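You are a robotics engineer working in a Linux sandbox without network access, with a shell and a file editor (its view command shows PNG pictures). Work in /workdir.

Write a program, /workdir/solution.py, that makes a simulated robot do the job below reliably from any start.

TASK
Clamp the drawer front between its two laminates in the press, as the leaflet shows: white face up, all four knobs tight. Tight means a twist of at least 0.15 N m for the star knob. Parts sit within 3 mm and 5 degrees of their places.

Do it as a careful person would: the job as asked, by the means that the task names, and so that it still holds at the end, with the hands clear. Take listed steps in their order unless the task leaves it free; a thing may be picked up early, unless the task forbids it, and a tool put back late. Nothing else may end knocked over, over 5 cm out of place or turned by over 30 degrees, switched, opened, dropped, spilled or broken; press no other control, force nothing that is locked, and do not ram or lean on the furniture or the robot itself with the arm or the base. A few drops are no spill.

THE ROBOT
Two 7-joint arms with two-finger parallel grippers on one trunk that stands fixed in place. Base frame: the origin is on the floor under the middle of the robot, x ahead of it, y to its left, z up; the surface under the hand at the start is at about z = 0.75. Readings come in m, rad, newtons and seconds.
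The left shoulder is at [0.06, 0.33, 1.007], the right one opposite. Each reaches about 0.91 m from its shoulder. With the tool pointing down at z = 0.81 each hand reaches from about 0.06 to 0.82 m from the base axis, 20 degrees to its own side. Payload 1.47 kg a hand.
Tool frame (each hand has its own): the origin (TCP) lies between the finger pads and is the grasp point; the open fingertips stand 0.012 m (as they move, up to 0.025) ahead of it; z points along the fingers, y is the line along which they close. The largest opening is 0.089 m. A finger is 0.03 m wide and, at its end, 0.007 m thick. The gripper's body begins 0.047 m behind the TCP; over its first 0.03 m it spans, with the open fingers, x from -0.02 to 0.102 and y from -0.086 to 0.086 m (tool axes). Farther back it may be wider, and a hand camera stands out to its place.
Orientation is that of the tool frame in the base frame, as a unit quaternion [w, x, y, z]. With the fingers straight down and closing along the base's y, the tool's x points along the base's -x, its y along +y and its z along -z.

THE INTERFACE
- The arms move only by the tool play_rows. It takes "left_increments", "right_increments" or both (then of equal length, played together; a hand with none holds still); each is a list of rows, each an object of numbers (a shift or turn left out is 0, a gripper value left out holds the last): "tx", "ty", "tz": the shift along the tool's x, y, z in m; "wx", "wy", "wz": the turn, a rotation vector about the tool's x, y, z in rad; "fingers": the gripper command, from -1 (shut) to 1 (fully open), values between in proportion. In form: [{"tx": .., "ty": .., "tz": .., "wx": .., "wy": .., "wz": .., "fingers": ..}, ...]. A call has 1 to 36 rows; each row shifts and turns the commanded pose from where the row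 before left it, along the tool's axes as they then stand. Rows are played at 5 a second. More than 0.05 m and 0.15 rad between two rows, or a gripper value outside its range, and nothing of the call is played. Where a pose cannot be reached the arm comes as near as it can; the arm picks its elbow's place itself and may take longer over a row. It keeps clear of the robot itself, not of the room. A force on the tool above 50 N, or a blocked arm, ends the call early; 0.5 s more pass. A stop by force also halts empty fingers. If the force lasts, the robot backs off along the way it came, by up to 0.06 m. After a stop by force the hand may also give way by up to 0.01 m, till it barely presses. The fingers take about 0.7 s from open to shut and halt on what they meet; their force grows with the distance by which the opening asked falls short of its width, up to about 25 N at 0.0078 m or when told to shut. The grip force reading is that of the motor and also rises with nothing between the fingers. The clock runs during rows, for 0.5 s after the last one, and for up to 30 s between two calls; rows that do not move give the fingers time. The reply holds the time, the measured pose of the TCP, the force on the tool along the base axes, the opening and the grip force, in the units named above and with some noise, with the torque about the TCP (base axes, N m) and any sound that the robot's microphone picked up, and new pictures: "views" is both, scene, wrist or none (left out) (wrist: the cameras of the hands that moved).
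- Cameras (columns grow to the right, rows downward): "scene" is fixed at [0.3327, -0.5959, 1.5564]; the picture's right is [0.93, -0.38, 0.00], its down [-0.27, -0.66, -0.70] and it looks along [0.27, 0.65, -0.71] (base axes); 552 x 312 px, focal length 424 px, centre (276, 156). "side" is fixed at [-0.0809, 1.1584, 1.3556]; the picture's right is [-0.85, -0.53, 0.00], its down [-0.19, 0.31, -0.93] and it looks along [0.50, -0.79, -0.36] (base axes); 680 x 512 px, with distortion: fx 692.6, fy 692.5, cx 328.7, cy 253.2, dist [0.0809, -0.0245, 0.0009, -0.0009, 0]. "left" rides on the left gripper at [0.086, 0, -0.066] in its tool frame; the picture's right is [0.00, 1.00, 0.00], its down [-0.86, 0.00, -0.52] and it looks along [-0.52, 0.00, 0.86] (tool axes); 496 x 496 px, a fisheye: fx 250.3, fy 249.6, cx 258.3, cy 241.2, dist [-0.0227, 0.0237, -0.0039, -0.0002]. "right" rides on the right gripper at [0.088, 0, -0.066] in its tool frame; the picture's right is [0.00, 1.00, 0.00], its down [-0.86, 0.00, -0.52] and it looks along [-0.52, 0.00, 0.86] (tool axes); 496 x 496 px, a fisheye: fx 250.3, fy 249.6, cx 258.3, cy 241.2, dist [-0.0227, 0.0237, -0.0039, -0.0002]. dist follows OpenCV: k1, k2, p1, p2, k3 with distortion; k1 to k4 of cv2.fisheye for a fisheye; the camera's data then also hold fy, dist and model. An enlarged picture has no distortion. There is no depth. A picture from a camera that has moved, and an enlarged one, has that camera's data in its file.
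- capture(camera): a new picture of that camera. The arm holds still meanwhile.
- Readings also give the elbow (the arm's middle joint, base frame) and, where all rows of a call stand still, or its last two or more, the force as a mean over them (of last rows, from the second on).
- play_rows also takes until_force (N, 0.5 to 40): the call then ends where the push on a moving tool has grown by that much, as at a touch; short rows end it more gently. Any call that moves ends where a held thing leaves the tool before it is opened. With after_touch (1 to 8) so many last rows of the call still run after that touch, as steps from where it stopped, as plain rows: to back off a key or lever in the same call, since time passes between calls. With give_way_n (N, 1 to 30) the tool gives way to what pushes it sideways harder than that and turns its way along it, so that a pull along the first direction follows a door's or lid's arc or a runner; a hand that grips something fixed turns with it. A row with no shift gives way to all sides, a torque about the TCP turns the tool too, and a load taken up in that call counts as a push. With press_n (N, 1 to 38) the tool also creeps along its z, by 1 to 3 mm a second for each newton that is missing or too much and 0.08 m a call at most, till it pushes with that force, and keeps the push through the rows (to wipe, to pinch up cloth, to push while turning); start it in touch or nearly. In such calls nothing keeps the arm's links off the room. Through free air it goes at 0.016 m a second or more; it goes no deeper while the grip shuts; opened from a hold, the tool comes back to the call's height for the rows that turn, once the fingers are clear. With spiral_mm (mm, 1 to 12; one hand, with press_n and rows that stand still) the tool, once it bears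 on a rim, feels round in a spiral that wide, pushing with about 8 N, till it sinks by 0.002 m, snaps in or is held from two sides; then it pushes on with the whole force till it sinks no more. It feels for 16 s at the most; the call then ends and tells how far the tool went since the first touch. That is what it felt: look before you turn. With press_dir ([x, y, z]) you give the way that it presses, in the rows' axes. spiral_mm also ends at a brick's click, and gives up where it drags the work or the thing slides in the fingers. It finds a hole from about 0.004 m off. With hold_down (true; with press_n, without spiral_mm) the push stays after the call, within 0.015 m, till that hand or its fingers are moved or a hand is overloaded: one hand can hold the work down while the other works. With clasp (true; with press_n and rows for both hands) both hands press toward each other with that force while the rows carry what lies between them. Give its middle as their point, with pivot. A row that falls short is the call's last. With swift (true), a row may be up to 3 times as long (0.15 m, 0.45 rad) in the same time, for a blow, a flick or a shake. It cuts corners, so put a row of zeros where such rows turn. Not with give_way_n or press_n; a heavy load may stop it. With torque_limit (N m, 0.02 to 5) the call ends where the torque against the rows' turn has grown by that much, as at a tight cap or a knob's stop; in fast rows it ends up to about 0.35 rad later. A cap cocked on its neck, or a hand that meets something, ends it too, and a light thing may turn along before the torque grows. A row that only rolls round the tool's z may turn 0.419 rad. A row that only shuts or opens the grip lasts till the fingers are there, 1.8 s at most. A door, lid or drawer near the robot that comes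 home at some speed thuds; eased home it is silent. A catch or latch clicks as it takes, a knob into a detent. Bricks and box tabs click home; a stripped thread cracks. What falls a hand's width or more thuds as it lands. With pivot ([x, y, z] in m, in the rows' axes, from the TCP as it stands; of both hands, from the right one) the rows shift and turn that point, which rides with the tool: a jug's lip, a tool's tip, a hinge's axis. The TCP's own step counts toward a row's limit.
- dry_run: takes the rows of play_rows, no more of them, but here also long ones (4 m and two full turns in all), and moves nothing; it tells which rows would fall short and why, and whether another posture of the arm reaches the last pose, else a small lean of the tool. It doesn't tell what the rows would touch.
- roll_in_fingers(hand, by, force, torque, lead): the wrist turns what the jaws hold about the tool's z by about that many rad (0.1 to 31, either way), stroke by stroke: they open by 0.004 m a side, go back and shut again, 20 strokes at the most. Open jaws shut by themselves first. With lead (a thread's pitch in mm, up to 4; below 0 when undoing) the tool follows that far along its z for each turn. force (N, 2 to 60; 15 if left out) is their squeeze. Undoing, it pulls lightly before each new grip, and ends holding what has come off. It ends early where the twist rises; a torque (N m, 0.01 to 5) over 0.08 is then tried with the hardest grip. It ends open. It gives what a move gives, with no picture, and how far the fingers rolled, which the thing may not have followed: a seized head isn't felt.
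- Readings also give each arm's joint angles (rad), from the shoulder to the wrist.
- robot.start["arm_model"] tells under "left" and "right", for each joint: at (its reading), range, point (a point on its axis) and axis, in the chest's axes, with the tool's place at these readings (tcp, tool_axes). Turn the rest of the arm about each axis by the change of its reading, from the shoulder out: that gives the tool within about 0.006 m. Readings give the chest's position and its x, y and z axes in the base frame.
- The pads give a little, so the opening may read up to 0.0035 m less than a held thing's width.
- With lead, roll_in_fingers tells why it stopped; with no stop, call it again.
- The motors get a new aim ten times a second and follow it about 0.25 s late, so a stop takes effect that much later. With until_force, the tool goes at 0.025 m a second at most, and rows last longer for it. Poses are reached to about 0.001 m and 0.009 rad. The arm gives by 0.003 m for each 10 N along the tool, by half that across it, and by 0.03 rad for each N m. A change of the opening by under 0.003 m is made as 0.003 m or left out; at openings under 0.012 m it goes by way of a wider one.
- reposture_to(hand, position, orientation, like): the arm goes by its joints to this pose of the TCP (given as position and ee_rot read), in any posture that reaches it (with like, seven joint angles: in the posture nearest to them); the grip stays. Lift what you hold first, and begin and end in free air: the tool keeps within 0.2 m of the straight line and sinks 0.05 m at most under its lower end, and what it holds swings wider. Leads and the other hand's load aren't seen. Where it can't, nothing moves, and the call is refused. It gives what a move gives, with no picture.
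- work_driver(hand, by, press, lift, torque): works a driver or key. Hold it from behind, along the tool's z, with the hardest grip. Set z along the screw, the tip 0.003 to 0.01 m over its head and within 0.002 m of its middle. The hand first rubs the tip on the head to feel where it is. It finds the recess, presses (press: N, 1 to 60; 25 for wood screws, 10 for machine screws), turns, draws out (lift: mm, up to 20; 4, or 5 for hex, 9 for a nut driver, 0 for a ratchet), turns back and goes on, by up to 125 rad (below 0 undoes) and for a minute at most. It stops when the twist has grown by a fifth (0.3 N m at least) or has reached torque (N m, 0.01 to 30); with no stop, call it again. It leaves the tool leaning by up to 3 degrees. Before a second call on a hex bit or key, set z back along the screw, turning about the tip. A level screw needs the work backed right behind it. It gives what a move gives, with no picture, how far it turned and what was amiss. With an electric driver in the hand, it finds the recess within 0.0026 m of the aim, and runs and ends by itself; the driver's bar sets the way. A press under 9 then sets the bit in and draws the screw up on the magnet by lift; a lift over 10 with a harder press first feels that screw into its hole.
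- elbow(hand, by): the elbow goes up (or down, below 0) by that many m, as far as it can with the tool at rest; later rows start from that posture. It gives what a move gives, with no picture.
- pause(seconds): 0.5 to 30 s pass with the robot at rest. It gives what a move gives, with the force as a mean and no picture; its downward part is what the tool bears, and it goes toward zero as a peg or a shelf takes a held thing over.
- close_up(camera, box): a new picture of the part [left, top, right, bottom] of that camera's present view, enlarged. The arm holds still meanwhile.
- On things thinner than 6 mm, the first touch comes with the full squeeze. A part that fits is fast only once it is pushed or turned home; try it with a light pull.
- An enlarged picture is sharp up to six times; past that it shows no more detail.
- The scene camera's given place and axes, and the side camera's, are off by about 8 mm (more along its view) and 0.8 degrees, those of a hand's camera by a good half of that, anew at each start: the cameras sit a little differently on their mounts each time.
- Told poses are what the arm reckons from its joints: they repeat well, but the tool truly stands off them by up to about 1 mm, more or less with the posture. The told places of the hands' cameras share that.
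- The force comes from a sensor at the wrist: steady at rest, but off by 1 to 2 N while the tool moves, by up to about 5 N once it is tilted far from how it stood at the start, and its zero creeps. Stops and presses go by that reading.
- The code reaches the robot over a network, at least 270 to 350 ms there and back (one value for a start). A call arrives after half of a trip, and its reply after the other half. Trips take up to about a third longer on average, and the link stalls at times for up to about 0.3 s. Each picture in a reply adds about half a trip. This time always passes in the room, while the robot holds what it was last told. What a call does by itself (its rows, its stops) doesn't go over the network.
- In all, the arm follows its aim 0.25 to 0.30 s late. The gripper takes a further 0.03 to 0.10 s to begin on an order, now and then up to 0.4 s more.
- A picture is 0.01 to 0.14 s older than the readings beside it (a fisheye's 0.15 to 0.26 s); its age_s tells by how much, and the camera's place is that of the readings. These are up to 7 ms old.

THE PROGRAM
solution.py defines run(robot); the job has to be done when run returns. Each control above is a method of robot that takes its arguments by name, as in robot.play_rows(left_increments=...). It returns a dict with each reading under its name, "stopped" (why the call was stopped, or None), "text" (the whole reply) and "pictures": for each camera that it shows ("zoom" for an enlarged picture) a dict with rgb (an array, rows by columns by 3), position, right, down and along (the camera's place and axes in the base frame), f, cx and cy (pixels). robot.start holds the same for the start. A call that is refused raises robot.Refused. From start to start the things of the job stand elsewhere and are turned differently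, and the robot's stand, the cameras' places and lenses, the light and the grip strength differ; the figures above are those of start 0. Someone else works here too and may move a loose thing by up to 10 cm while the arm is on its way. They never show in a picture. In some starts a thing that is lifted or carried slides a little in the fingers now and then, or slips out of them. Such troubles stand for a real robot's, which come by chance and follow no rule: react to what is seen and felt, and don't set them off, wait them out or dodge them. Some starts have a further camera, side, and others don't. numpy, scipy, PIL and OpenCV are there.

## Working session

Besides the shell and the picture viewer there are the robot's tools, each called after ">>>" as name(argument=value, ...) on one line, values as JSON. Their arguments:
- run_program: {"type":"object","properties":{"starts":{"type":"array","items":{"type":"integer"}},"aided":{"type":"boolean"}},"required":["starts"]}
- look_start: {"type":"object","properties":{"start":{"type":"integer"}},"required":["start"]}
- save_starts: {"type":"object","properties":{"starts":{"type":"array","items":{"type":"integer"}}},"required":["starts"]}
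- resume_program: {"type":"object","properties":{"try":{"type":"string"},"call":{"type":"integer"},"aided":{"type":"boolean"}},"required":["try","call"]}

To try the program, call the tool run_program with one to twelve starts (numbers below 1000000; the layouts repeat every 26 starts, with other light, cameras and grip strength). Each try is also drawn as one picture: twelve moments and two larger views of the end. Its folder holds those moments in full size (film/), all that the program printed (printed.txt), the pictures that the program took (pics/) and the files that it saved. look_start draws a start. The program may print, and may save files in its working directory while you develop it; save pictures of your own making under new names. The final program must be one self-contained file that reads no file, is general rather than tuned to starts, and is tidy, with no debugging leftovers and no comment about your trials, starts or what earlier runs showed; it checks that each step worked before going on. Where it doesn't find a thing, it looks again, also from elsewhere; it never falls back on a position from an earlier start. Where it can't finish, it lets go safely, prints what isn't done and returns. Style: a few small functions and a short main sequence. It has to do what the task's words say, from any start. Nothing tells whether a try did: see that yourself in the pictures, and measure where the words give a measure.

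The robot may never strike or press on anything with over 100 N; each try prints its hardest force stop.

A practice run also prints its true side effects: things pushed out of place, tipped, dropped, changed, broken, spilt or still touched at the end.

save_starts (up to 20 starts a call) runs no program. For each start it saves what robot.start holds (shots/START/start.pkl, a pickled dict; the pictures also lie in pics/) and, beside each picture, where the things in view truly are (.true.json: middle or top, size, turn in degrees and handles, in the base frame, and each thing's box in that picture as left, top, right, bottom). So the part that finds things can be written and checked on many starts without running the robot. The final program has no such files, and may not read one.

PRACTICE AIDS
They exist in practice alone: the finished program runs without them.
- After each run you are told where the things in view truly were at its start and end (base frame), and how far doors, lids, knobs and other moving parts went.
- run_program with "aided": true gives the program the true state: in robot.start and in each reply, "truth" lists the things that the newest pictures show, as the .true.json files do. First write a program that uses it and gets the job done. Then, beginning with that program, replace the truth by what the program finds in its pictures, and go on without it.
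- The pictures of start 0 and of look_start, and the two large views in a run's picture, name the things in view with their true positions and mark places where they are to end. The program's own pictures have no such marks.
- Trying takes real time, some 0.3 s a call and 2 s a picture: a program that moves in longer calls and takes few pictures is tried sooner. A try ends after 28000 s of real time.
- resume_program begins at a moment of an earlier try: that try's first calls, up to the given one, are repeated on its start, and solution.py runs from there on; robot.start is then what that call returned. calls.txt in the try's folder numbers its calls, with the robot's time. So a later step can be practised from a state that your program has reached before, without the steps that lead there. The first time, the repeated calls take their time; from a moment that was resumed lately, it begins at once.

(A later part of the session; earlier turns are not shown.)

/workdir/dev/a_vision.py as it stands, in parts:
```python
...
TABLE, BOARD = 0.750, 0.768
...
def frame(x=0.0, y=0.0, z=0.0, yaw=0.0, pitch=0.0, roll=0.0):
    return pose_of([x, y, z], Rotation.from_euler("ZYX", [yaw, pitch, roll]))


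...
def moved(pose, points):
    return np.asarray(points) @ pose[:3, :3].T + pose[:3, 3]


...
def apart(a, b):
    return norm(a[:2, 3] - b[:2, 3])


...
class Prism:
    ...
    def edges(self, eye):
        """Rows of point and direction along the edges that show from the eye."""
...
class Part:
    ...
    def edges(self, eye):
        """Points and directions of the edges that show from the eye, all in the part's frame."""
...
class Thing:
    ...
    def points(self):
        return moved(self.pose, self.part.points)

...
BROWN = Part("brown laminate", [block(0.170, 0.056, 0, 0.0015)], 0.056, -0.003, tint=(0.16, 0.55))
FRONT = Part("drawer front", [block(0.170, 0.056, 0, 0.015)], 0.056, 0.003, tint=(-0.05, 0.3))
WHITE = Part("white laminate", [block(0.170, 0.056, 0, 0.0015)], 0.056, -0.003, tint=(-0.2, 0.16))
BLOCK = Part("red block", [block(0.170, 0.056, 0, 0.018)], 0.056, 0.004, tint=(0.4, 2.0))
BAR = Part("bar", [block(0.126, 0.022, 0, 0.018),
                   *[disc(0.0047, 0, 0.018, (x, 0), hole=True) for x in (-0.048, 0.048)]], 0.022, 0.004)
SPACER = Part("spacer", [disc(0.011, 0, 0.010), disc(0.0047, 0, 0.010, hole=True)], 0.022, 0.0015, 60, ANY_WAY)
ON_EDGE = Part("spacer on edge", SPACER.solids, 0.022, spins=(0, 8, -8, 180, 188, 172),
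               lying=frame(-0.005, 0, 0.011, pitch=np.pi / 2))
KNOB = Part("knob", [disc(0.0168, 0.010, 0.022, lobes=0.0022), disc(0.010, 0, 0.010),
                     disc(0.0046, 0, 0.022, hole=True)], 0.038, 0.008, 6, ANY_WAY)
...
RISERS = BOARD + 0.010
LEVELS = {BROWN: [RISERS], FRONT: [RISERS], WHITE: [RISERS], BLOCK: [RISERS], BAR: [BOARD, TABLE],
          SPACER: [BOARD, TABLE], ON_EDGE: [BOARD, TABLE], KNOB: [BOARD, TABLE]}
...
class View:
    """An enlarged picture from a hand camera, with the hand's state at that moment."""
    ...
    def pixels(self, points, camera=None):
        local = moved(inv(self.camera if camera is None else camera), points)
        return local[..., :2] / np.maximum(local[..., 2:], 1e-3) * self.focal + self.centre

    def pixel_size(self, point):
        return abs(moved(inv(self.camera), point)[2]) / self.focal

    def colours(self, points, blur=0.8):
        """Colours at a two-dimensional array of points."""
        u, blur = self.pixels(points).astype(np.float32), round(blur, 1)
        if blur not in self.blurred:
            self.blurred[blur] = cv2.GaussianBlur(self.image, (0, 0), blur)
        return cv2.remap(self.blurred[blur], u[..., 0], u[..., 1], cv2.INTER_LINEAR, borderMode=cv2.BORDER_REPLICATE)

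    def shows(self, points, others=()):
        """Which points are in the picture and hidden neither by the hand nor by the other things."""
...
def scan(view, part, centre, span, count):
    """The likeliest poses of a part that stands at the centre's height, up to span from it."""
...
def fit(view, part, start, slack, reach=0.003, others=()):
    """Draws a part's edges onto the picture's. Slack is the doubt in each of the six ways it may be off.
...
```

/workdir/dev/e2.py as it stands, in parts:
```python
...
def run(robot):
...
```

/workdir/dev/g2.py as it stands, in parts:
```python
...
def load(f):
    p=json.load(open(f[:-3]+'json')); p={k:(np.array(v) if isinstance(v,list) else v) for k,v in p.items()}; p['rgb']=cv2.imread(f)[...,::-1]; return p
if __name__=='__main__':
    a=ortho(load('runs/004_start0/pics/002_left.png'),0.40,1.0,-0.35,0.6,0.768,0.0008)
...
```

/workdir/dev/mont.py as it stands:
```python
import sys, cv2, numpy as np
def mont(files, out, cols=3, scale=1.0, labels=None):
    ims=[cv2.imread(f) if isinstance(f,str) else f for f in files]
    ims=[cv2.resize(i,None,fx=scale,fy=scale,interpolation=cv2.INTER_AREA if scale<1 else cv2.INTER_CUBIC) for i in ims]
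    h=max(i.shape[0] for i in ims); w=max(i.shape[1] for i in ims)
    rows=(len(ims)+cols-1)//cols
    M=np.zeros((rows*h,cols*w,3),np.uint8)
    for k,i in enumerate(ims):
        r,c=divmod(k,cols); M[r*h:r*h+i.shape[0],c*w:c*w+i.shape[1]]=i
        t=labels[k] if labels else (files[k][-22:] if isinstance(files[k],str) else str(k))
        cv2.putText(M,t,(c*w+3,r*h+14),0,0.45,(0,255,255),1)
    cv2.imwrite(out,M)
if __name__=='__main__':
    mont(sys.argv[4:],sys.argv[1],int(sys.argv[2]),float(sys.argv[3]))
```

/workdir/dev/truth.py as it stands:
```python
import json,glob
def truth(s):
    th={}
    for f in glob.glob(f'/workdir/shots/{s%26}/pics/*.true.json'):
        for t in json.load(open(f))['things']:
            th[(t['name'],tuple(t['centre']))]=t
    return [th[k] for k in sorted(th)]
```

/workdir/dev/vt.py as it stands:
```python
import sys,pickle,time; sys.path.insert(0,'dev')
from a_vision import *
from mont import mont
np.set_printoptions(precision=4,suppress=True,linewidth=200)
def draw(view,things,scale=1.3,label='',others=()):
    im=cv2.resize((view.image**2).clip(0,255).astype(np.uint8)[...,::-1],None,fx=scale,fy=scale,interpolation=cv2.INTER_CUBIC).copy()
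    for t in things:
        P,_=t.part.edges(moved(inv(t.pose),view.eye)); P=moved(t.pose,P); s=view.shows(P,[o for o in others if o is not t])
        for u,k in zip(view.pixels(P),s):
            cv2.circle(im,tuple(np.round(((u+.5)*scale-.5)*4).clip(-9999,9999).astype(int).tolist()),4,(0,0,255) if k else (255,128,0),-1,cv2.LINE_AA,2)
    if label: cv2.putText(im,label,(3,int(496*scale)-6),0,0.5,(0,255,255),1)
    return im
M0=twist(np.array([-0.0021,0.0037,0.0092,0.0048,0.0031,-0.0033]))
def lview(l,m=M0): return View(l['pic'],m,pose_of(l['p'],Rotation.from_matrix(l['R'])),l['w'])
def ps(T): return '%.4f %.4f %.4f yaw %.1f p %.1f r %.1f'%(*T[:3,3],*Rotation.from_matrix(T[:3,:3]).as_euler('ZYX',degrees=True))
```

>>> run_program(starts=[32,47,39,50,48,40,27,38])

```text
start 32: the program ran to its end; ended at 144 s after 74 calls; force stops 0; side effects: none; picture: runs/011_start32/film.png
truly, at the start (base frame, m): brown backing laminate middle [0.605, 0.275, 0.779], turned 0.0 degrees; plywood drawer front middle [0.605, 0.361, 0.785], turned 0.0 degrees; white face laminate middle [0.605, 0.447, 0.779], turned 0.0 degrees; red pressing block middle [0.605, -0.045, 0.787], turned 0.0 degrees; clamping bar middle [0.605, -0.117, 0.777], turned 0.0 degrees; clamping bar middle [0.605, -0.171, 0.777], turned 0.0 degrees; steel spacer middle [0.54, -0.27, 0.755], turned -36.0 degrees; steel spacer middle [0.739, -0.273, 0.76], turned -9.0 degrees; steel spacer middle [0.68, -0.23, 0.773], turned 111.0 degrees; steel spacer middle [0.788, -0.225, 0.773], turned -13.0 degrees; star knob middle [0.725, 0.22, 0.779], turned -90.0 degrees; star knob middle [0.725, 0.15, 0.779], turned -90.0 degrees; star knob middle [0.725, 0.08, 0.779], turned -90.0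 degrees; star knob middle [0.714, 0.023, 0.779], turned 2.0 degrees; laminate chip middle [0.39, -0.165, 0.751], turned -30.0 degrees; laminate press middle [0.595, 0.115, 0.823], turned -90.0 degrees
truly, at the end (base frame, m): brown backing laminate middle [0.605, 0.275, 0.779], turned 0.0 degrees; plywood drawer front middle [0.605, 0.361, 0.785], turned 0.0 degrees; white face laminate middle [0.605, 0.447, 0.779], turned 0.0 degrees; red pressing block middle [0.605, -0.045, 0.787], turned 0.0 degrees; clamping bar middle [0.605, -0.117, 0.777], turned 0.0 degrees; clamping bar middle [0.605, -0.171, 0.777], turned 0.0 degrees; steel spacer middle [0.54, -0.27, 0.755], turned -36.0 degrees; steel spacer middle [0.739, -0.273, 0.76], turned -9.0 degrees; steel spacer middle [0.68, -0.23, 0.773], turned 111.0 degrees; steel spacer middle [0.788, -0.225, 0.773], turned -13.0 degrees; star knob middle [0.725, 0.22, 0.779], turned -90.0 degrees; star knob middle [0.725, 0.15, 0.779], turned -90.0 degrees; star knob middle [0.725, 0.08, 0.779], turned -90.0 degrees; star knob middle [0.714, 0.023, 0.779], turned 2.0 degrees; laminate chip middle [0.39, -0.165, 0.751], turned -30.0 degrees; used sanding disc middle [0.535, 0.605, 0.851], turned -90.0 degrees
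truly, parts that move: grinder pad turns from 0 (shut) to 360 (open) degrees: 0 at the start, 0 to 0 on the way, 0 at the end
cal 5 [-2.8106 -2.5009  1.2115  0.0695 -5.4263  7.4108] (0.5949 0.1152 0.7680 y-0.0 p0.0 r0.0) 0.10
cal 5 [ 0.2549  1.9176 10.6287 -4.4461 -0.8988  2.915 ] (0.5951 0.1149 0.7680 y-0.3 p0.0 r0.0) 0.16
real 150

start 47: the program ran to its end; ended at 150 s after 74 calls; force stops 0; side effects: none; picture: runs/011_start47/film.png
truly, at the start (base frame, m): brown backing laminate middle [0.605, 0.325, 0.779], turned 0.0 degrees; plywood drawer front middle [0.605, 0.411, 0.785], turned 0.0 degrees; white face laminate middle [0.605, 0.497, 0.779], turned 0.0 degrees; red pressing block middle [0.605, 0.005, 0.787], turned 0.0 degrees; clamping bar middle [0.605, -0.067, 0.777], turned 0.0 degrees; clamping bar middle [0.738, -0.094, 0.777], turned -84.0 degrees; steel spacer middle [0.458, -0.196, 0.755], turned -71.0 degrees; steel spacer middle [0.599, -0.145, 0.773], turned 167.0 degrees; steel spacer middle [0.656, -0.221, 0.76], turned -9.0 degrees; steel spacer middle [0.673, -0.203, 0.773], turned -109.0 degrees; star knob middle [0.725, 0.27, 0.779], turned -90.0 degrees; star knob middle [0.725, 0.2, 0.779], turned -90.0 degrees; star knob middle [0.725, 0.13, 0.779], turned -90.0 degrees; star knob middle [0.705, 0.073, 0.779], turned 7.0 degrees; laminate chip middle [0.39, -0.115, 0.751], turned -30.0 degrees; laminate press middle [0.595, 0.165, 0.823], turned -90.0 degrees
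truly, at the end (base frame, m): brown backing laminate middle [0.605, 0.325, 0.779], turned 0.0 degrees; plywood drawer front middle [0.605, 0.411, 0.785], turned 0.0 degrees; white face laminate middle [0.605, 0.497, 0.779], turned 0.0 degrees; red pressing block middle [0.605, 0.005, 0.787], turned 0.0 degrees; clamping bar middle [0.605, -0.067, 0.777], turned 0.0 degrees; clamping bar middle [0.738, -0.094, 0.777], turned -84.0 degrees; steel spacer middle [0.458, -0.196, 0.755], turned -71.0 degrees; steel spacer middle [0.599, -0.145, 0.773], turned 167.0 degrees; steel spacer middle [0.656, -0.221, 0.76], turned -9.0 degrees; steel spacer middle [0.673, -0.203, 0.773], turned -109.0 degrees; star knob middle [0.725, 0.27, 0.779], turned -90.0 degrees; star knob middle [0.725, 0.2, 0.779], turned -90.0 degrees; star knob middle [0.725, 0.13, 0.779], turned -90.0 degrees; star knob middle [0.705, 0.073, 0.779], turned 7.0 degrees; laminate chip middle [0.39, -0.115, 0.751], turned -30.0 degrees; used sanding disc middle [0.535, 0.655, 0.851], turned -90.0 degrees
truly, parts that move: grinder pad turns from 0 (shut) to 360 (open) degrees: 0 at the start, 0 to 0 on the way, 0 at the end
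cal 5 [ 2.3808 -0.7361 -0.3511  2.7566  4.1659  5.8787] (0.5949 0.1650 0.7680 y-0.1 p0.0 r0.0) 0.17
cal 5 [ 3.5121 -0.8004 -3.2594  0.3559  5.6623 -2.4307] (0.5947 0.1638 0.7680 y-0.2 p0.0 r0.0) 0.17
real 151

start 39: the program ran to its end; ended at 149 s after 74 calls; force stops 0; side effects: none; picture: runs/011_start39/film.png
truly, at the start (base frame, m): brown backing laminate middle [0.605, 0.275, 0.779], turned 0.0 degrees; plywood drawer front middle [0.605, 0.361, 0.785], turned 0.0 degrees; white face laminate middle [0.605, 0.447, 0.779], turned 0.0 degrees; red pressing block middle [0.605, -0.045, 0.787], turned 0.0 degrees; clamping bar middle [0.605, -0.117, 0.777], turned 0.0 degrees; clamping bar middle [0.605, -0.171, 0.777], turned 0.0 degrees; steel spacer middle [0.434, -0.267, 0.755], turned 7.0 degrees; steel spacer middle [0.736, -0.245, 0.773], turned 30.0 degrees; steel spacer middle [0.749, -0.178, 0.773], turned -64.0 degrees; steel spacer middle [0.676, -0.286, 0.755], turned -20.0 degrees; star knob middle [0.725, 0.22, 0.779], turned -90.0 degrees; star knob middle [0.725, 0.15, 0.779], turned -90.0 degrees; star knob middle [0.725, 0.08, 0.779], turned -90.0 degrees; star knob middle [0.725, 0.01, 0.779], turned -90.0 degrees; laminate press middle [0.595, 0.115, 0.823], turned -90.0 degrees; laminate chip middle [0.39, -0.165, 0.751], turned -30.0 degrees
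truly, at the end (base frame, m): brown backing laminate middle [0.605, 0.275, 0.779], turned 0.0 degrees; plywood drawer front middle [0.605, 0.361, 0.785], turned 0.0 degrees; white face laminate middle [0.605, 0.447, 0.779], turned 0.0 degrees; red pressing block middle [0.605, -0.045, 0.787], turned 0.0 degrees; clamping bar middle [0.605, -0.117, 0.777], turned 0.0 degrees; clamping bar middle [0.605, -0.171, 0.777], turned 0.0 degrees; steel spacer middle [0.434, -0.267, 0.755], turned 7.0 degrees; steel spacer middle [0.736, -0.245, 0.773], turned 30.0 degrees; steel spacer middle [0.749, -0.178, 0.773], turned -64.0 degrees; steel spacer middle [0.676, -0.286, 0.755], turned -20.0 degrees; star knob middle [0.725, 0.22, 0.779], turned -90.0 degrees; star knob middle [0.725, 0.15, 0.779], turned -90.0 degrees; star knob middle [0.725, 0.08, 0.779], turned -90.0 degrees; star knob middle [0.725, 0.01, 0.779], turned -90.0 degrees; laminate chip middle [0.39, -0.165, 0.751], turned -30.0 degrees; used sanding disc middle [0.535, 0.605, 0.851], turned -90.0 degrees
truly, parts that move: grinder pad turns from 0 (shut) to 360 (open) degrees: 0 at the start, 0 to 0 on the way, 0 at the end
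cal 5 [ 6.3068  0.2447  6.4046  1.1209 -9.7532  3.7361] (0.5951 0.1150 0.7680 y-0.2 p0.0 r0.0) 0.24
cal 5 [ 1.4242 -0.7932 -0.5412 -0.888   2.1599 -0.2463] (0.5953 0.1152 0.7680 y-0.1 p0.0 r0.0) 0.08
real 152

start 50: the program ran to its end; ended at 149 s after 74 calls; force stops 0; side effects: none; picture: runs/011_start50/film.png
truly, at the start (base frame, m): brown backing laminate middle [0.605, 0.375, 0.779], turned 0.0 degrees; plywood drawer front middle [0.605, 0.461, 0.785], turned 0.0 degrees; white face laminate middle [0.605, 0.547, 0.779], turned 0.0 degrees; red pressing block middle [0.605, 0.055, 0.787], turned 0.0 degrees; clamping bar middle [0.605, -0.017, 0.777], turned 0.0 degrees; clamping bar middle [0.8, -0.058, 0.777], turned 4.0 degrees; steel spacer middle [0.502, -0.181, 0.755], turned 39.0 degrees; steel spacer middle [0.75, -0.156, 0.773], turned -55.0 degrees; steel spacer middle [0.708, -0.103, 0.773], turned -135.0 degrees; steel spacer middle [0.758, -0.109, 0.773], turned 152.0 degrees; star knob middle [0.725, 0.32, 0.779], turned -90.0 degrees; star knob middle [0.725, 0.25, 0.779], turned -90.0 degrees; star knob middle [0.725, 0.18, 0.779], turned -90.0 degrees; star knob middle [0.725, 0.11, 0.779], turned -90.0 degrees; laminate press middle [0.595, 0.215, 0.823], turned -90.0 degrees; laminate chip middle [0.39, -0.065, 0.751], turned -30.0 degrees
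truly, at the end (base frame, m): brown backing laminate middle [0.605, 0.375, 0.779], turned 0.0 degrees; plywood drawer front middle [0.605, 0.461, 0.785], turned 0.0 degrees; white face laminate middle [0.605, 0.547, 0.779], turned 0.0 degrees; red pressing block middle [0.605, 0.055, 0.787], turned 0.0 degrees; clamping bar middle [0.605, -0.017, 0.777], turned 0.0 degrees; clamping bar middle [0.8, -0.058, 0.777], turned 4.0 degrees; steel spacer middle [0.502, -0.181, 0.755], turned 39.0 degrees; steel spacer middle [0.75, -0.156, 0.773], turned -55.0 degrees; steel spacer middle [0.708, -0.103, 0.773], turned -135.0 degrees; steel spacer middle [0.758, -0.109, 0.773], turned 152.0 degrees; star knob middle [0.725, 0.32, 0.779], turned -90.0 degrees; star knob middle [0.725, 0.25, 0.779], turned -90.0 degrees; star knob middle [0.725, 0.18, 0.779], turned -90.0 degrees; star knob middle [0.725, 0.11, 0.779], turned -90.0 degrees; laminate chip middle [0.39, -0.065, 0.751], turned -30.0 degrees; used sanding disc middle [0.535, 0.705, 0.851], turned -90.0 degrees
truly, parts that move: grinder pad turns from 0 (shut) to 360 (open) degrees: 0 at the start, 0 to 0 on the way, 0 at the end
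cal 5 [-0.8193 -3.9713 -3.5963  2.7201  5.2873  2.9399] (0.5950 0.2137 0.7680 y-0.0 p0.0 r0.0) 0.24
cal 5 [  1.2747   1.3008  -1.9969  -3.7074   3.0041 -11.5919] (0.5949 0.2144 0.7680 y0.5 p0.0 r0.0) 0.12
real 158

start 48: the program ran to its end; ended at 148 s after 74 calls; force stops 0; side effects: none; picture: runs/011_start48/film.png
truly, at the start (base frame, m): brown backing laminate middle [0.605, 0.325, 0.779], turned 0.0 degrees; plywood drawer front middle [0.605, 0.411, 0.785], turned 0.0 degrees; white face laminate middle [0.605, 0.497, 0.779], turned 0.0 degrees; red pressing block middle [0.605, 0.005, 0.787], turned 0.0 degrees; clamping bar middle [0.605, -0.067, 0.777], turned 0.0 degrees; clamping bar middle [0.58, -0.185, 0.777], turned 74.0 degrees; steel spacer middle [0.431, -0.199, 0.755], turned 121.0 degrees; steel spacer middle [0.804, -0.075, 0.773], turned 138.0 degrees; steel spacer middle [0.725, -0.154, 0.773], turned -85.0 degrees; steel spacer middle [0.784, -0.147, 0.773], turned -164.0 degrees; star knob middle [0.725, 0.27, 0.779], turned -90.0 degrees; star knob middle [0.72, 0.185, 0.779], turned -162.0 degrees; star knob middle [0.725, 0.13, 0.779], turned -90.0 degrees; star knob middle [0.725, 0.06, 0.779], turned -90.0 degrees; laminate chip middle [0.39, -0.115, 0.751], turned -30.0 degrees; laminate press middle [0.595, 0.165, 0.823], turned -90.0 degrees
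truly, at the end (base frame, m): brown backing laminate middle [0.605, 0.325, 0.779], turned 0.0 degrees; plywood drawer front middle [0.605, 0.411, 0.785], turned 0.0 degrees; white face laminate middle [0.605, 0.497, 0.779], turned 0.0 degrees; red pressing block middle [0.605, 0.005, 0.787], turned 0.0 degrees; clamping bar middle [0.605, -0.067, 0.777], turned 0.0 degrees; clamping bar middle [0.58, -0.185, 0.777], turned 74.0 degrees; steel spacer middle [0.431, -0.199, 0.755], turned 121.0 degrees; steel spacer middle [0.804, -0.075, 0.773], turned 138.0 degrees; steel spacer middle [0.725, -0.154, 0.773], turned -85.0 degrees; steel spacer middle [0.784, -0.147, 0.773], turned -164.0 degrees; star knob middle [0.725, 0.27, 0.779], turned -90.0 degrees; star knob middle [0.72, 0.185, 0.779], turned -162.0 degrees; star knob middle [0.725, 0.13, 0.779], turned -90.0 degrees; star knob middle [0.725, 0.06, 0.779], turned -90.0 degrees; laminate chip middle [0.39, -0.115, 0.751], turned -30.0 degrees; used sanding disc middle [0.535, 0.655, 0.851], turned -90.0 degrees
truly, parts that move: grinder pad turns from 0 (shut) to 360 (open) degrees: 0 at the start, 0 to 0 on the way, 0 at the end
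cal 5 [-3.1079 -4.0033 -4.5597  4.0782 -5.3658  3.4479] (0.5946 0.1658 0.7680 y0.1 p0.0 r0.0) 0.19
cal 5 [ -5.1703  -2.3199   2.0559   1.2219   0.2723 -12.6806] (0.5952 0.1647 0.7680 y0.4 p0.0 r0.0) 0.21
real 151

start 40: the program ran to its end; ended at 149 s after 74 calls; force stops 0; side effects: none; picture: runs/011_start40/film.png
truly, at the start (base frame, m): brown backing laminate middle [0.605, 0.175, 0.779], turned 0.0 degrees; plywood drawer front middle [0.605, 0.261, 0.785], turned 0.0 degrees; white face laminate middle [0.605, 0.347, 0.779], turned 0.0 degrees; red pressing block middle [0.605, -0.145, 0.787], turned 0.0 degrees; clamping bar middle [0.605, -0.217, 0.777], turned 0.0 degrees; clamping bar middle [0.641, -0.315, 0.777], turned 97.0 degrees; steel spacer middle [0.507, -0.389, 0.755], turned 173.0 degrees; steel spacer middle [0.795, -0.274, 0.773], turned -3.0 degrees; steel spacer middle [0.727, -0.267, 0.773], turned -81.0 degrees; steel spacer middle [0.744, -0.308, 0.773], turned 109.0 degrees; star knob middle [0.725, 0.12, 0.779], turned -90.0 degrees; star knob middle [0.725, 0.05, 0.779], turned -90.0 degrees; star knob middle [0.725, -0.02, 0.779], turned -90.0 degrees; star knob middle [0.725, -0.09, 0.779], turned -90.0 degrees; laminate chip middle [0.39, -0.265, 0.751], turned -30.0 degrees; laminate press middle [0.595, 0.015, 0.823], turned -90.0 degrees
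truly, at the end (base frame, m): brown backing laminate middle [0.605, 0.175, 0.779], turned 0.0 degrees; plywood drawer front middle [0.605, 0.261, 0.785], turned 0.0 degrees; white face laminate middle [0.605, 0.347, 0.779], turned 0.0 degrees; red pressing block middle [0.605, -0.145, 0.787], turned 0.0 degrees; clamping bar middle [0.605, -0.217, 0.777], turned 0.0 degrees; clamping bar middle [0.641, -0.315, 0.777], turned 97.0 degrees; steel spacer middle [0.507, -0.389, 0.755], turned 173.0 degrees; steel spacer middle [0.795, -0.274, 0.773], turned -3.0 degrees; steel spacer middle [0.727, -0.267, 0.773], turned -81.0 degrees; steel spacer middle [0.744, -0.308, 0.773], turned 109.0 degrees; star knob middle [0.725, 0.12, 0.779], turned -90.0 degrees; star knob middle [0.725, 0.05, 0.779], turned -90.0 degrees; star knob middle [0.725, -0.02, 0.779], turned -90.0 degrees; star knob middle [0.725, -0.09, 0.779], turned -90.0 degrees; laminate chip middle [0.39, -0.265, 0.751], turned -30.0 degrees; used sanding disc middle [0.535, 0.505, 0.851], turned -90.0 degrees
truly, parts that move: grinder pad turns from 0 (shut) to 360 (open) degrees: 0 at the start, 0 to 0 on the way, 0 at the end
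cal 5 [-3.3908 -3.4599 -2.2835  4.7253 -0.1809 -3.777 ] (0.5947 0.0149 0.7680 y0.2 p0.0 r0.0) 0.21
cal 5 [-1.4006  2.2038 -7.2127 -0.8748 -0.1959 -0.3391] (0.5946 0.0147 0.7680 y-0.2 p0.0 r0.0) 0.17
real 154

start 27: the program ran to its end; ended at 149 s after 74 calls; force stops 0; side effects: none; picture: runs/011_start27/film.png
truly, at the start (base frame, m): brown backing laminate middle [0.605, 0.225, 0.779], turned 0.0 degrees; plywood drawer front middle [0.605, 0.311, 0.785], turned 0.0 degrees; white face laminate middle [0.605, 0.397, 0.779], turned 0.0 degrees; red pressing block middle [0.605, -0.095, 0.787], turned 0.0 degrees; clamping bar middle [0.692, -0.165, 0.777], turned -173.0 degrees; clamping bar middle [0.605, -0.221, 0.777], turned 0.0 degrees; steel spacer middle [0.479, -0.222, 0.773], turned 2.0 degrees; steel spacer middle [0.64, -0.266, 0.773], turned 123.0 degrees; steel spacer middle [0.8, -0.197, 0.773], turned -157.0 degrees; steel spacer middle [0.679, -0.336, 0.755], turned -22.0 degrees; star knob middle [0.725, 0.17, 0.779], turned -90.0 degrees; star knob middle [0.725, 0.1, 0.779], turned -90.0 degrees; star knob middle [0.725, 0.03, 0.779], turned -90.0 degrees; star knob middle [0.725, -0.04, 0.779], turned -90.0 degrees; laminate chip middle [0.39, -0.215, 0.751], turned -30.0 degrees; laminate press middle [0.595, 0.065, 0.823], turned -90.0 degrees
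truly, at the end (base frame, m): brown backing laminate middle [0.605, 0.225, 0.779], turned 0.0 degrees; plywood drawer front middle [0.605, 0.311, 0.785], turned 0.0 degrees; white face laminate middle [0.605, 0.397, 0.779], turned 0.0 degrees; red pressing block middle [0.605, -0.095, 0.787], turned 0.0 degrees; clamping bar middle [0.692, -0.165, 0.777], turned -173.0 degrees; clamping bar middle [0.605, -0.221, 0.777], turned 0.0 degrees; steel spacer middle [0.479, -0.222, 0.773], turned 2.0 degrees; steel spacer middle [0.64, -0.266, 0.773], turned 123.0 degrees; steel spacer middle [0.8, -0.197, 0.773], turned -157.0 degrees; steel spacer middle [0.679, -0.336, 0.755], turned -22.0 degrees; star knob middle [0.725, 0.17, 0.779], turned -90.0 degrees; star knob middle [0.725, 0.1, 0.779], turned -90.0 degrees; star knob middle [0.725, 0.03, 0.779], turned -90.0 degrees; star knob middle [0.725, -0.04, 0.779], turned -90.0 degrees; laminate chip middle [0.39, -0.215, 0.751], turned -30.0 degrees; used sanding disc middle [0.535, 0.555, 0.851], turned -90.0 degrees
truly, parts that move: grinder pad turns from 0 (shut) to 360 (open) degrees: 0 at the start, 0 to 0 on the way, 0 at the end
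cal 5 [-2.5215 -5.7521 -0.1094  2.1316 -8.1907  4.0993] (0.5953 0.0650 0.7680 y-0.2 p0.0 r0.0) 0.19
cal 5 [-0.2768  3.0623  2.6818 -1.8867 10.4999 -3.2528] (0.5957 0.0657 0.7680 y0.3 p0.0 r0.0) 0.15
real 158

start 38: the program ran to its end; ended at 145 s after 74 calls; force stops 0; side effects: none; picture: runs/011_start38/film.png
truly, at the start (base frame, m): brown backing laminate middle [0.605, 0.375, 0.779], turned 0.0 degrees; plywood drawer front middle [0.605, 0.461, 0.785], turned 0.0 degrees; white face laminate middle [0.605, 0.547, 0.779], turned 0.0 degrees; red pressing block middle [0.605, 0.055, 0.787], turned 0.0 degrees; clamping bar middle [0.605, -0.017, 0.777], turned 0.0 degrees; clamping bar middle [0.661, -0.088, 0.777], turned 6.0 degrees; steel spacer middle [0.516, -0.08, 0.773], turned 95.0 degrees; steel spacer middle [0.752, -0.068, 0.773], turned -151.0 degrees; steel spacer middle [0.621, -0.19, 0.755], turned -36.0 degrees; steel spacer middle [0.797, -0.078, 0.773], turned -44.0 degrees; star knob middle [0.725, 0.32, 0.779], turned -90.0 degrees; star knob middle [0.725, 0.25, 0.779], turned -90.0 degrees; star knob middle [0.725, 0.18, 0.779], turned -90.0 degrees; star knob middle [0.725, 0.11, 0.779], turned -90.0 degrees; laminate press middle [0.595, 0.215, 0.823], turned -90.0 degrees; laminate chip middle [0.39, -0.065, 0.751], turned -30.0 degrees
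truly, at the end (base frame, m): brown backing laminate middle [0.605, 0.375, 0.779], turned 0.0 degrees; plywood drawer front middle [0.605, 0.461, 0.785], turned 0.0 degrees; white face laminate middle [0.605, 0.547, 0.779], turned 0.0 degrees; red pressing block middle [0.605, 0.055, 0.787], turned 0.0 degrees; clamping bar middle [0.605, -0.017, 0.777], turned 0.0 degrees; clamping bar middle [0.661, -0.088, 0.777], turned 6.0 degrees; steel spacer middle [0.516, -0.08, 0.773], turned 95.0 degrees; steel spacer middle [0.752, -0.068, 0.773], turned -151.0 degrees; steel spacer middle [0.621, -0.19, 0.755], turned -36.0 degrees; steel spacer middle [0.797, -0.078, 0.773], turned -44.0 degrees; star knob middle [0.725, 0.32, 0.779], turned -90.0 degrees; star knob middle [0.725, 0.25, 0.779], turned -90.0 degrees; star knob middle [0.725, 0.18, 0.779], turned -90.0 degrees; star knob middle [0.725, 0.11, 0.779], turned -90.0 degrees; laminate chip middle [0.39, -0.065, 0.751], turned -30.0 degrees; used sanding disc middle [0.535, 0.705, 0.851], turned -90.0 degrees
truly, parts that move: grinder pad turns from 0 (shut) to 360 (open) degrees: 0 at the start, 0 to 0 on the way, 0 at the end
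cal 5 [-5.7784  0.0201 -2.8164  2.815   0.5007  0.4862] (0.5950 0.2149 0.7680 y0.0 p0.0 r0.0) 0.20
cal 5 [ 3.9086  1.5281  5.2012 -5.7851  1.0773 -6.3392] (0.5947 0.2152 0.7680 y0.3 p0.0 r0.0) 0.17
real 151
```

```bash
cd /workdir; cat >> dev/vt.py <<'E'
import glob
from truth import truth
def pview(f):
    d=pickle.load(open(f,'rb')); v=View.__new__(View)
    v.told,v.tool,v.opening,v.focal,v.centre=d['told'],d['tool'],d['opening'],d['focal'],d['centre']
    v.camera=v.told@d['mount']; v.eye=v.camera[:3,3]; v.image=np.sqrt(cv2.imdecode(d['rgb'],1).astype(np.float32)); v.blurred={}; v.d=d
    return v
def views(run,by=None): return [v for v in map(pview,sorted(glob.glob(f'runs/{run}/v*.pkl'))) if by is None or v.d['by']==by]
NAMES={'brown backing laminate':BROWN,'plywood drawer front':FRONT,'white face laminate':WHITE,'red pressing block':BLOCK,'clamping bar':BAR,'steel spacer':SPACER,'star knob':KNOB}
def true_things(s):
    out=[]
    for t in truth(s):
        if t['name'] in NAMES:
            p=NAMES[t['name']]; yaw=np.radians(t['yaw'])
            if p is SPACER and 60<t['tilt']<120: p=ON_EDGE; yaw+=np.pi/2
            if p is KNOB: yaw=yaw
            z=t['centre'][2]-p.height/2; z=min([TABLE,BOARD,RISERS],key=lambda l:abs(l-z))
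            out.append(Thing(p,frame(*t['centre'][:2],z,yaw)))
    return out
E
cat > dev/t3.py <<'E'
from vt import *
ims=[]
for r,idx in (('010_start8',(0,1,4,7,9,10)),('011_start47',(9,10,11)),('010_start17',(9,10,11))):
    V=views(r,'review'); V=[V[i] for i in idx]
    for v in V: ims.append(draw(v,[],0.8))
mont(ims,'v/m1.png',4)
E
python3 dev/t3.py
```

```text
(no output)
```

View /workdir/v/m1.png

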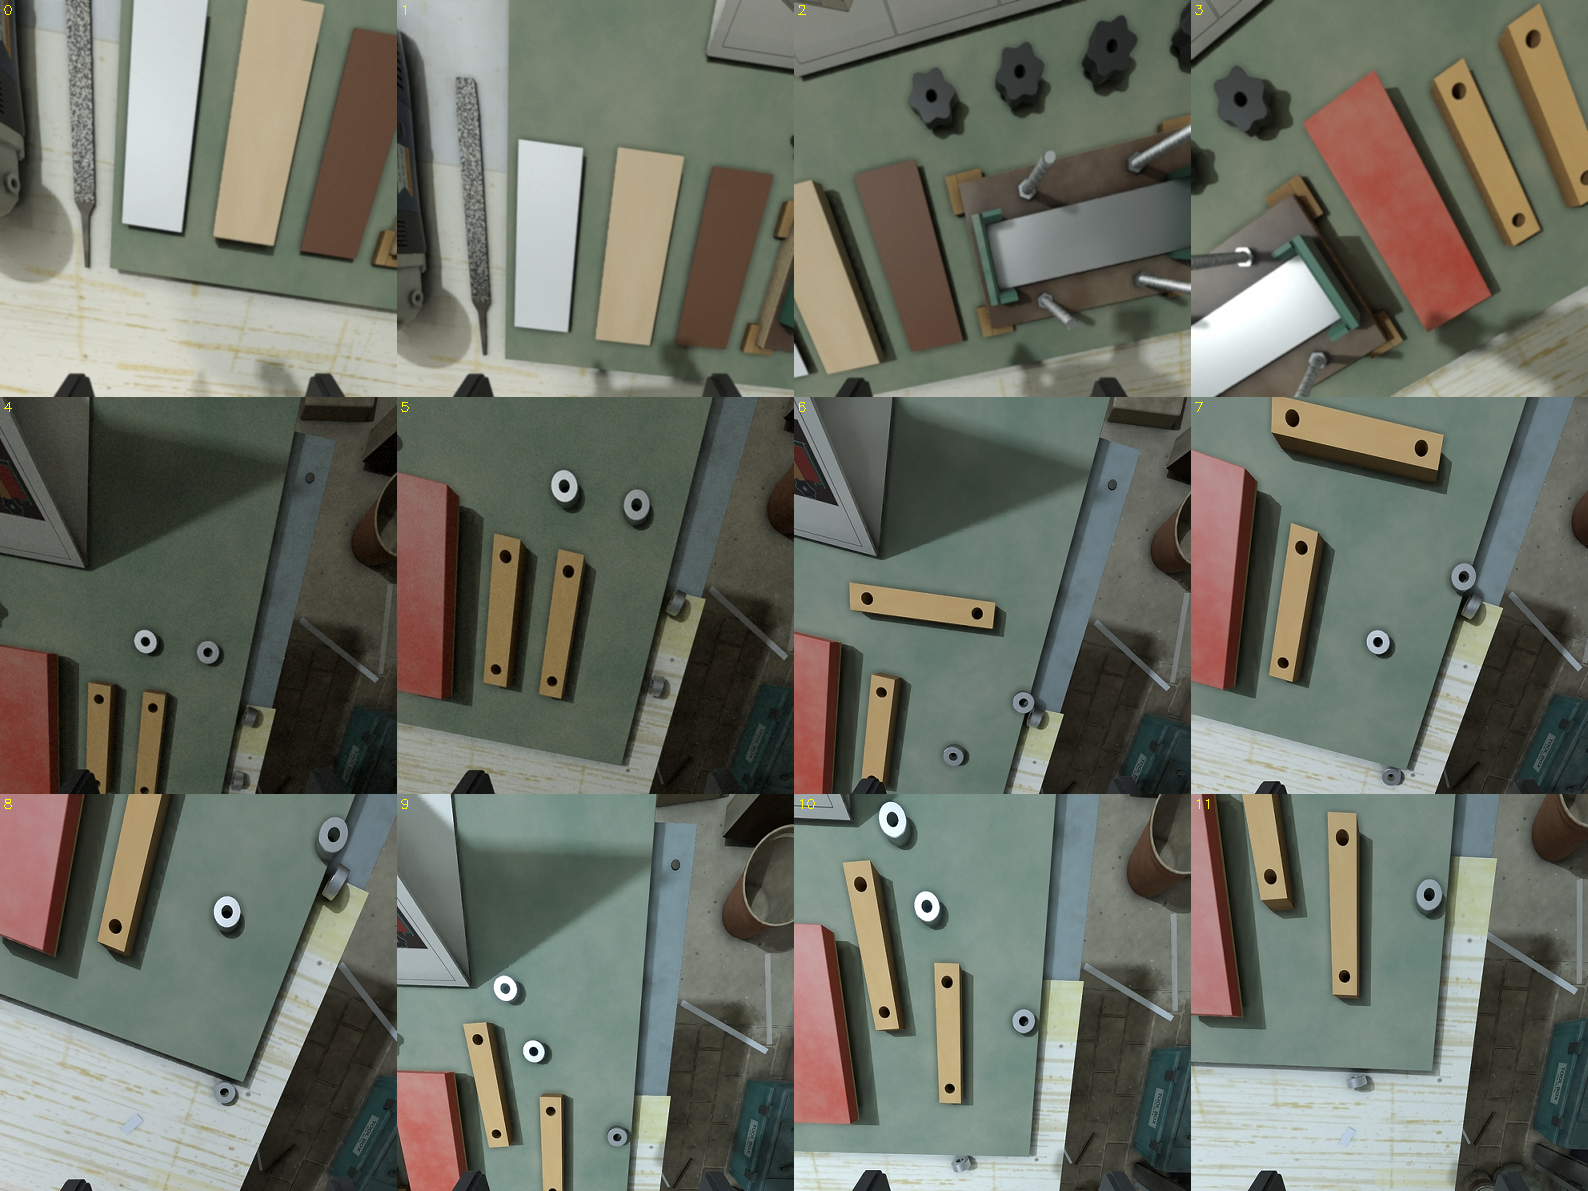

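```bash
cd /workdir; cat > dev/t4.py <<'E'
from vt import *
from multiprocessing import Pool
def agree(view,thing,others=()):
    part,pose=thing.part,thing.pose
    P,D=part.edges(moved(inv(pose),view.eye)); P=moved(pose,P); D=D@pose[:3,:3].T
    s=view.shows(P,others); P,D=P[s],D[s]
    N=np.cross(D,P-view.eye); N/=norm(N,axis=1)[:,None]+1e-12
    T=np.cross(N,P-view.eye); T/=norm(T,axis=1)[:,None]
    size=view.pixel_size(P.mean(0)); w=max(size,2e-4)
    g=np.arange(-2,3)*w
    grid=P[:,None,None]+g[None,:,None,None]*N[:,None,None]+g[None,None,:,None]*T[:,None,None]
    patch=view.colours(grid.reshape(len(P),-1,3),0.8*w/size).reshape(len(P),5,5,3)
    a=(((patch[:,2:,1:-1]-patch[:,:-2,1:-1]))**2).sum(3); b=(((patch[:,1:-1,2:]-patch[:,1:-1,:-2]))**2).sum(3)
    wt=np.array([.5,1,.5])[None,:,None]/6
    a=(a*wt).sum((1,2)); b=(b*wt).sum((1,2))
    return a,b
def job(run):
    s=int(run.split('start')[1]); TT=true_things(s); out=[]
    py=[t for t in TT if t.part is BLOCK][0].pose[1,3]+.16
    for k,v in enumerate(views(run,'review')):
        c=v.d['points']
        for part,levels in LEVELS.items():
            for z in levels:
                for st in scan(v,part,np.r_[c[:2],z],0.15,8 if part.radius<.02 else 3):
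                    x,y=st[0,3]-.595,st[1,3]-py
                    on=(-.12<x<.37) and abs(y)<.37
                    if z==TABLE and on or z==BOARD and not on: continue
                    if abs(x)<.07 and abs(y)<.105: continue
                    pose,share=fit(v,part,st,[.005,.005,.0004,.002,.002,.2],2.5*part.grain)
                    if share==0: continue
                    th=Thing(part,pose); vis=v.shows(th.points()).mean()
                    if vis<.9: continue
                    a,b=agree(v,th)
                    top=moved(pose,part.points*[.7,.7,0]+[0,0,part.height]); col=np.median(v.colours(top[None],2.0)[0],0)
                    d=min([apart(pose,t.pose) for t in TT if t.part is part]+[9])
                    out.append(dict(run=run,k=k,part=part.name,pose=pose,share=share,a=a,b=b,col=col,d=d,any=min(apart(pose,t.pose) for t in TT)))
    return out
if __name__=='__main__':
    cv2.setNumThreads(1)
    runs=[r[5:] for r in sorted(glob.glob('runs/01[01]_start*'))]
    with Pool(2) as p: R=sum(p.map(job,runs),[])
    pickle.dump(R,open('v/cand.pkl','wb'))
E
time OMP_NUM_THREADS=1 OPENBLAS_NUM_THREADS=1 python3 dev/t4.py
cat > dev/t5.py <<'E'
from vt import *
R=pickle.load(open('v/cand.pkl','rb'))
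def f1(r,tau): return (r['a']-r['b'])/(r['a']+r['b']+tau)
def weak(x,fr=.17):
    n=max(3,int(len(x)*fr)); return np.convolve(x,np.ones(n)/n,'valid').min()
F={'share':lambda r:r['share'],'ag.1':lambda r:f1(r,.1).mean(),'ag.3':lambda r:f1(r,.3).mean(),'ag1':lambda r:f1(r,1).mean(),'weak':lambda r:weak(f1(r,.1)),'mix':lambda r:(weak(f1(r,.1))+f1(r,.1).mean())/2}
for p in LEVELS:
    T=[r for r in R if r['part']==p.name and r['d']<.004]; Fa=[r for r in R if r['part']==p.name and r['any']>.012]
    print(p.name,len(T),len(Fa))
    for n,f in F.items(): print('   %-6s'%n,'true',np.percentile([f(r) for r in T],[0,5,25,50]).round(2),'false',np.percentile([f(r) for r in Fa],[50,90,99,100]).round(2))
    c=np.array([2*np.log(r['col']/r['col'][1]) for r in T]); print('   r/g',c[:,0].min().round(2),c[:,0].max().round(2),'b/g',c[:,2].min().round(2),c[:,2].max().round(2),'g',np.percentile([r['col'][1]**2 for r in T],[0,50,100]).round())
E
python3 dev/t5.py
```

```text
brown laminate 26 137
   share  true [0.65 0.67 0.81 0.94] false [0.52 0.67 0.69 0.71]
   ag.1   true [0.77 0.81 0.84 0.85] false [0.5  0.61 0.66 0.66]
   ag.3   true [0.71 0.72 0.75 0.77] false [0.46 0.59 0.62 0.65]
   ag1    true [0.49 0.54 0.58 0.6 ] false [0.41 0.55 0.6  0.63]
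   weak   true [0.25 0.61 0.65 0.67] false [-0.1   0.05  0.18  0.21]
   mix    true [0.51 0.71 0.74 0.76] false [0.21 0.3  0.35 0.36]
   r/g 0.12 0.3 b/g -0.27 -0.09 g [ 67.  89. 123.]
drawer front 11 121
   share  true [0.96 0.98 0.99 1.  ] false [0.43 0.61 0.71 0.72]
   ag.1   true [0.92 0.92 0.92 0.93] false [0.47 0.59 0.65 0.65]
   ag.3   true [0.9  0.91 0.91 0.91] false [0.44 0.58 0.62 0.62]
   ag1    true [0.84 0.85 0.86 0.87] false [0.38 0.49 0.56 0.57]
   weak   true [0.82 0.82 0.82 0.83] false [-0.05  0.12  0.23  0.29]
   mix    true [0.87 0.87 0.87 0.88] false [0.21 0.36 0.38 0.46]
   r/g -0.01 0.08 b/g -0.19 -0.12 g [165. 191. 224.]
white laminate 11 137
   share  true [0.63 0.78 0.97 1.  ] false [0.52 0.67 0.69 0.71]
   ag.1   true [0.93 0.93 0.93 0.93] false [0.5  0.61 0.66 0.66]
   ag.3   true [0.92 0.92 0.93 0.93] false [0.46 0.59 0.62 0.65]
   ag1    true [0.89 0.9  0.91 0.91] false [0.41 0.55 0.6  0.63]
   weak   true [0.81 0.81 0.82 0.82] false [-0.1   0.05  0.18  0.21]
   mix    true [0.87 0.87 0.87 0.88] false [0.21 0.3  0.35 0.36]
   r/g -0.11 -0.0 b/g -0.0 0.06 g [205. 231. 255.]
red block 10 124
   share  true [0.88 0.9  0.96 0.99] false [0.44 0.65 0.71 0.72]
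   ag.1   true [0.88 0.88 0.88 0.89] false [0.47 0.58 0.64 0.65]
   ag.3   true [0.83 0.83 0.84 0.84] false [0.45 0.57 0.61 0.62]
   ag1    true [0.69 0.69 0.7  0.71] false [0.39 0.5  0.55 0.56]
   weak   true [0.77 0.78 0.79 0.79] false [-0.02  0.13  0.28  0.29]
   mix    true [0.83 0.83 0.84 0.84] false [0.22 0.36 0.4  0.43]
   r/g 0.47 0.61 b/g -0.17 -0.07 g [ 89.  99. 119.]
bar 54 237
   share  true [0.78 0.8  0.91 0.96] false [0.29 0.48 0.6  0.6 ]
   ag.1   true [0.81 0.86 0.88 0.88] false [0.36 0.47 0.55 0.58]
   ag.3   true [0.79 0.83 0.85 0.86] false [0.32 0.44 0.54 0.56]
   ag1    true [0.71 0.75 0.77 0.79] false [0.27 0.37 0.48 0.49]
   weak   true [0.53 0.67 0.74 0.76] false [-0.08  0.03  0.07  0.23]
   mix    true [0.67 0.77 0.81 0.82] false [0.14 0.23 0.3  0.41]
   r/g 0.11 0.26 b/g -0.52 -0.28 g [ 86. 151. 196.]
spacer 71 609
   share  true [0.35 0.48 0.61 0.66] false [0.35 0.58 0.66 0.69]
   ag.1   true [0.52 0.61 0.78 0.91] false [0.3  0.41 0.45 0.51]
   ag.3   true [0.44 0.56 0.73 0.88] false [0.27 0.38 0.43 0.46]
   ag1    true [0.34 0.45 0.65 0.83] false [0.23 0.34 0.39 0.42]
   weak   true [0.07 0.22 0.51 0.72] false [-0.07  0.02  0.08  0.35]
   mix    true [0.31 0.41 0.65 0.82] false [0.11 0.2  0.25 0.43]
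   r/g -0.11 0.01 b/g -0.06 0.08 g [ 94. 152. 249.]
spacer on edge 0 761
real	2m42.270s
user	4m10.730s
sys	0m8.159s
Traceback (most recent call last):
  File "/workdir/dev/t5.py", line 10, in <module>
    for n,f in F.items(): print('   %-6s'%n,'true',np.percentile([f(r) for r in T],[0,5,25,50]).round(2),'false',np.percentile([f(r) for r in Fa],[50,90,99,100]).round(2))
                                                   ~~~~~~~~~~~~~^^^^^^^^^^^^^^^^^^^^^^^^^^^^^^^
IndexError: index -1 is out of bounds for axis 0 with size 0
```

```bash
cd /workdir; cat > dev/t6.py <<'E'
from vt import *
from t4 import agree
def weak(x,fr=.17):
    n=max(3,int(len(x)*fr)); return np.convolve(x,np.ones(n)/n,'valid').min()
def crop(v,th,label,half=30,sc=4,pts=True):
    u=v.pixels(moved(th.pose,[0,0,th.part.height/2])); x,y=np.round(u).astype(int)
    ims=[]
    for tt in ([],[th]):
        im=cv2.copyMakeBorder(draw(v,tt,sc),200,200,200,200,0); c=im[y*sc+200-half*sc:y*sc+200+half*sc,x*sc+200-half*sc:x*sc+200+half*sc].copy(); ims.append(c)
    c=np.hstack(ims); cv2.putText(c,label,(20,14),0,.45,(0,255,255),1); return c
if __name__=='__main__':
  ims=[]
  for run in ('010_start8','010_start17','011_start32','011_start47'):
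    s=int(run.split('start')[1])
    for v in views(run,'review'):
        for t in true_things(s):
            if t.part is ON_EDGE and v.shows(t.points()).all():
                pose,sh=fit(v,t.part,t.pose,[.002,.002,.0004,.002,.002,.1],.0012); th=Thing(t.part,pose); a,b=agree(v,th); f=(a-b)/(a+b+.1)
                ims.append(crop(v,th,'%s %.2f %.2f %.2f'%(s,sh,f.mean(),weak(f)),half=26,sc=3))
  mont(ims,'v/m1.png',4,1.2)
E
python3 dev/t6.py; sed -i 's/^for p in LEVELS:/for p in [KNOB]:/' dev/t5.py; python3 dev/t5.py
```

```text
knob 91 597
   share  true [0.54 0.6  0.67 0.72] false [0.37 0.46 0.52 0.54]
   ag.1   true [0.66 0.68 0.72 0.76] false [0.27 0.44 0.51 0.6 ]
   ag.3   true [0.58 0.62 0.68 0.71] false [0.24 0.41 0.48 0.56]
   ag1    true [0.45 0.51 0.59 0.62] false [0.19 0.36 0.42 0.49]
   weak   true [0.15 0.27 0.4  0.48] false [-0.04  0.1   0.26  0.31]
   mix    true [0.43 0.49 0.55 0.62] false [0.12 0.26 0.36 0.45]
   r/g -0.17 -0.04 b/g -0.01 0.09 g [ 43.  74. 135.]
```

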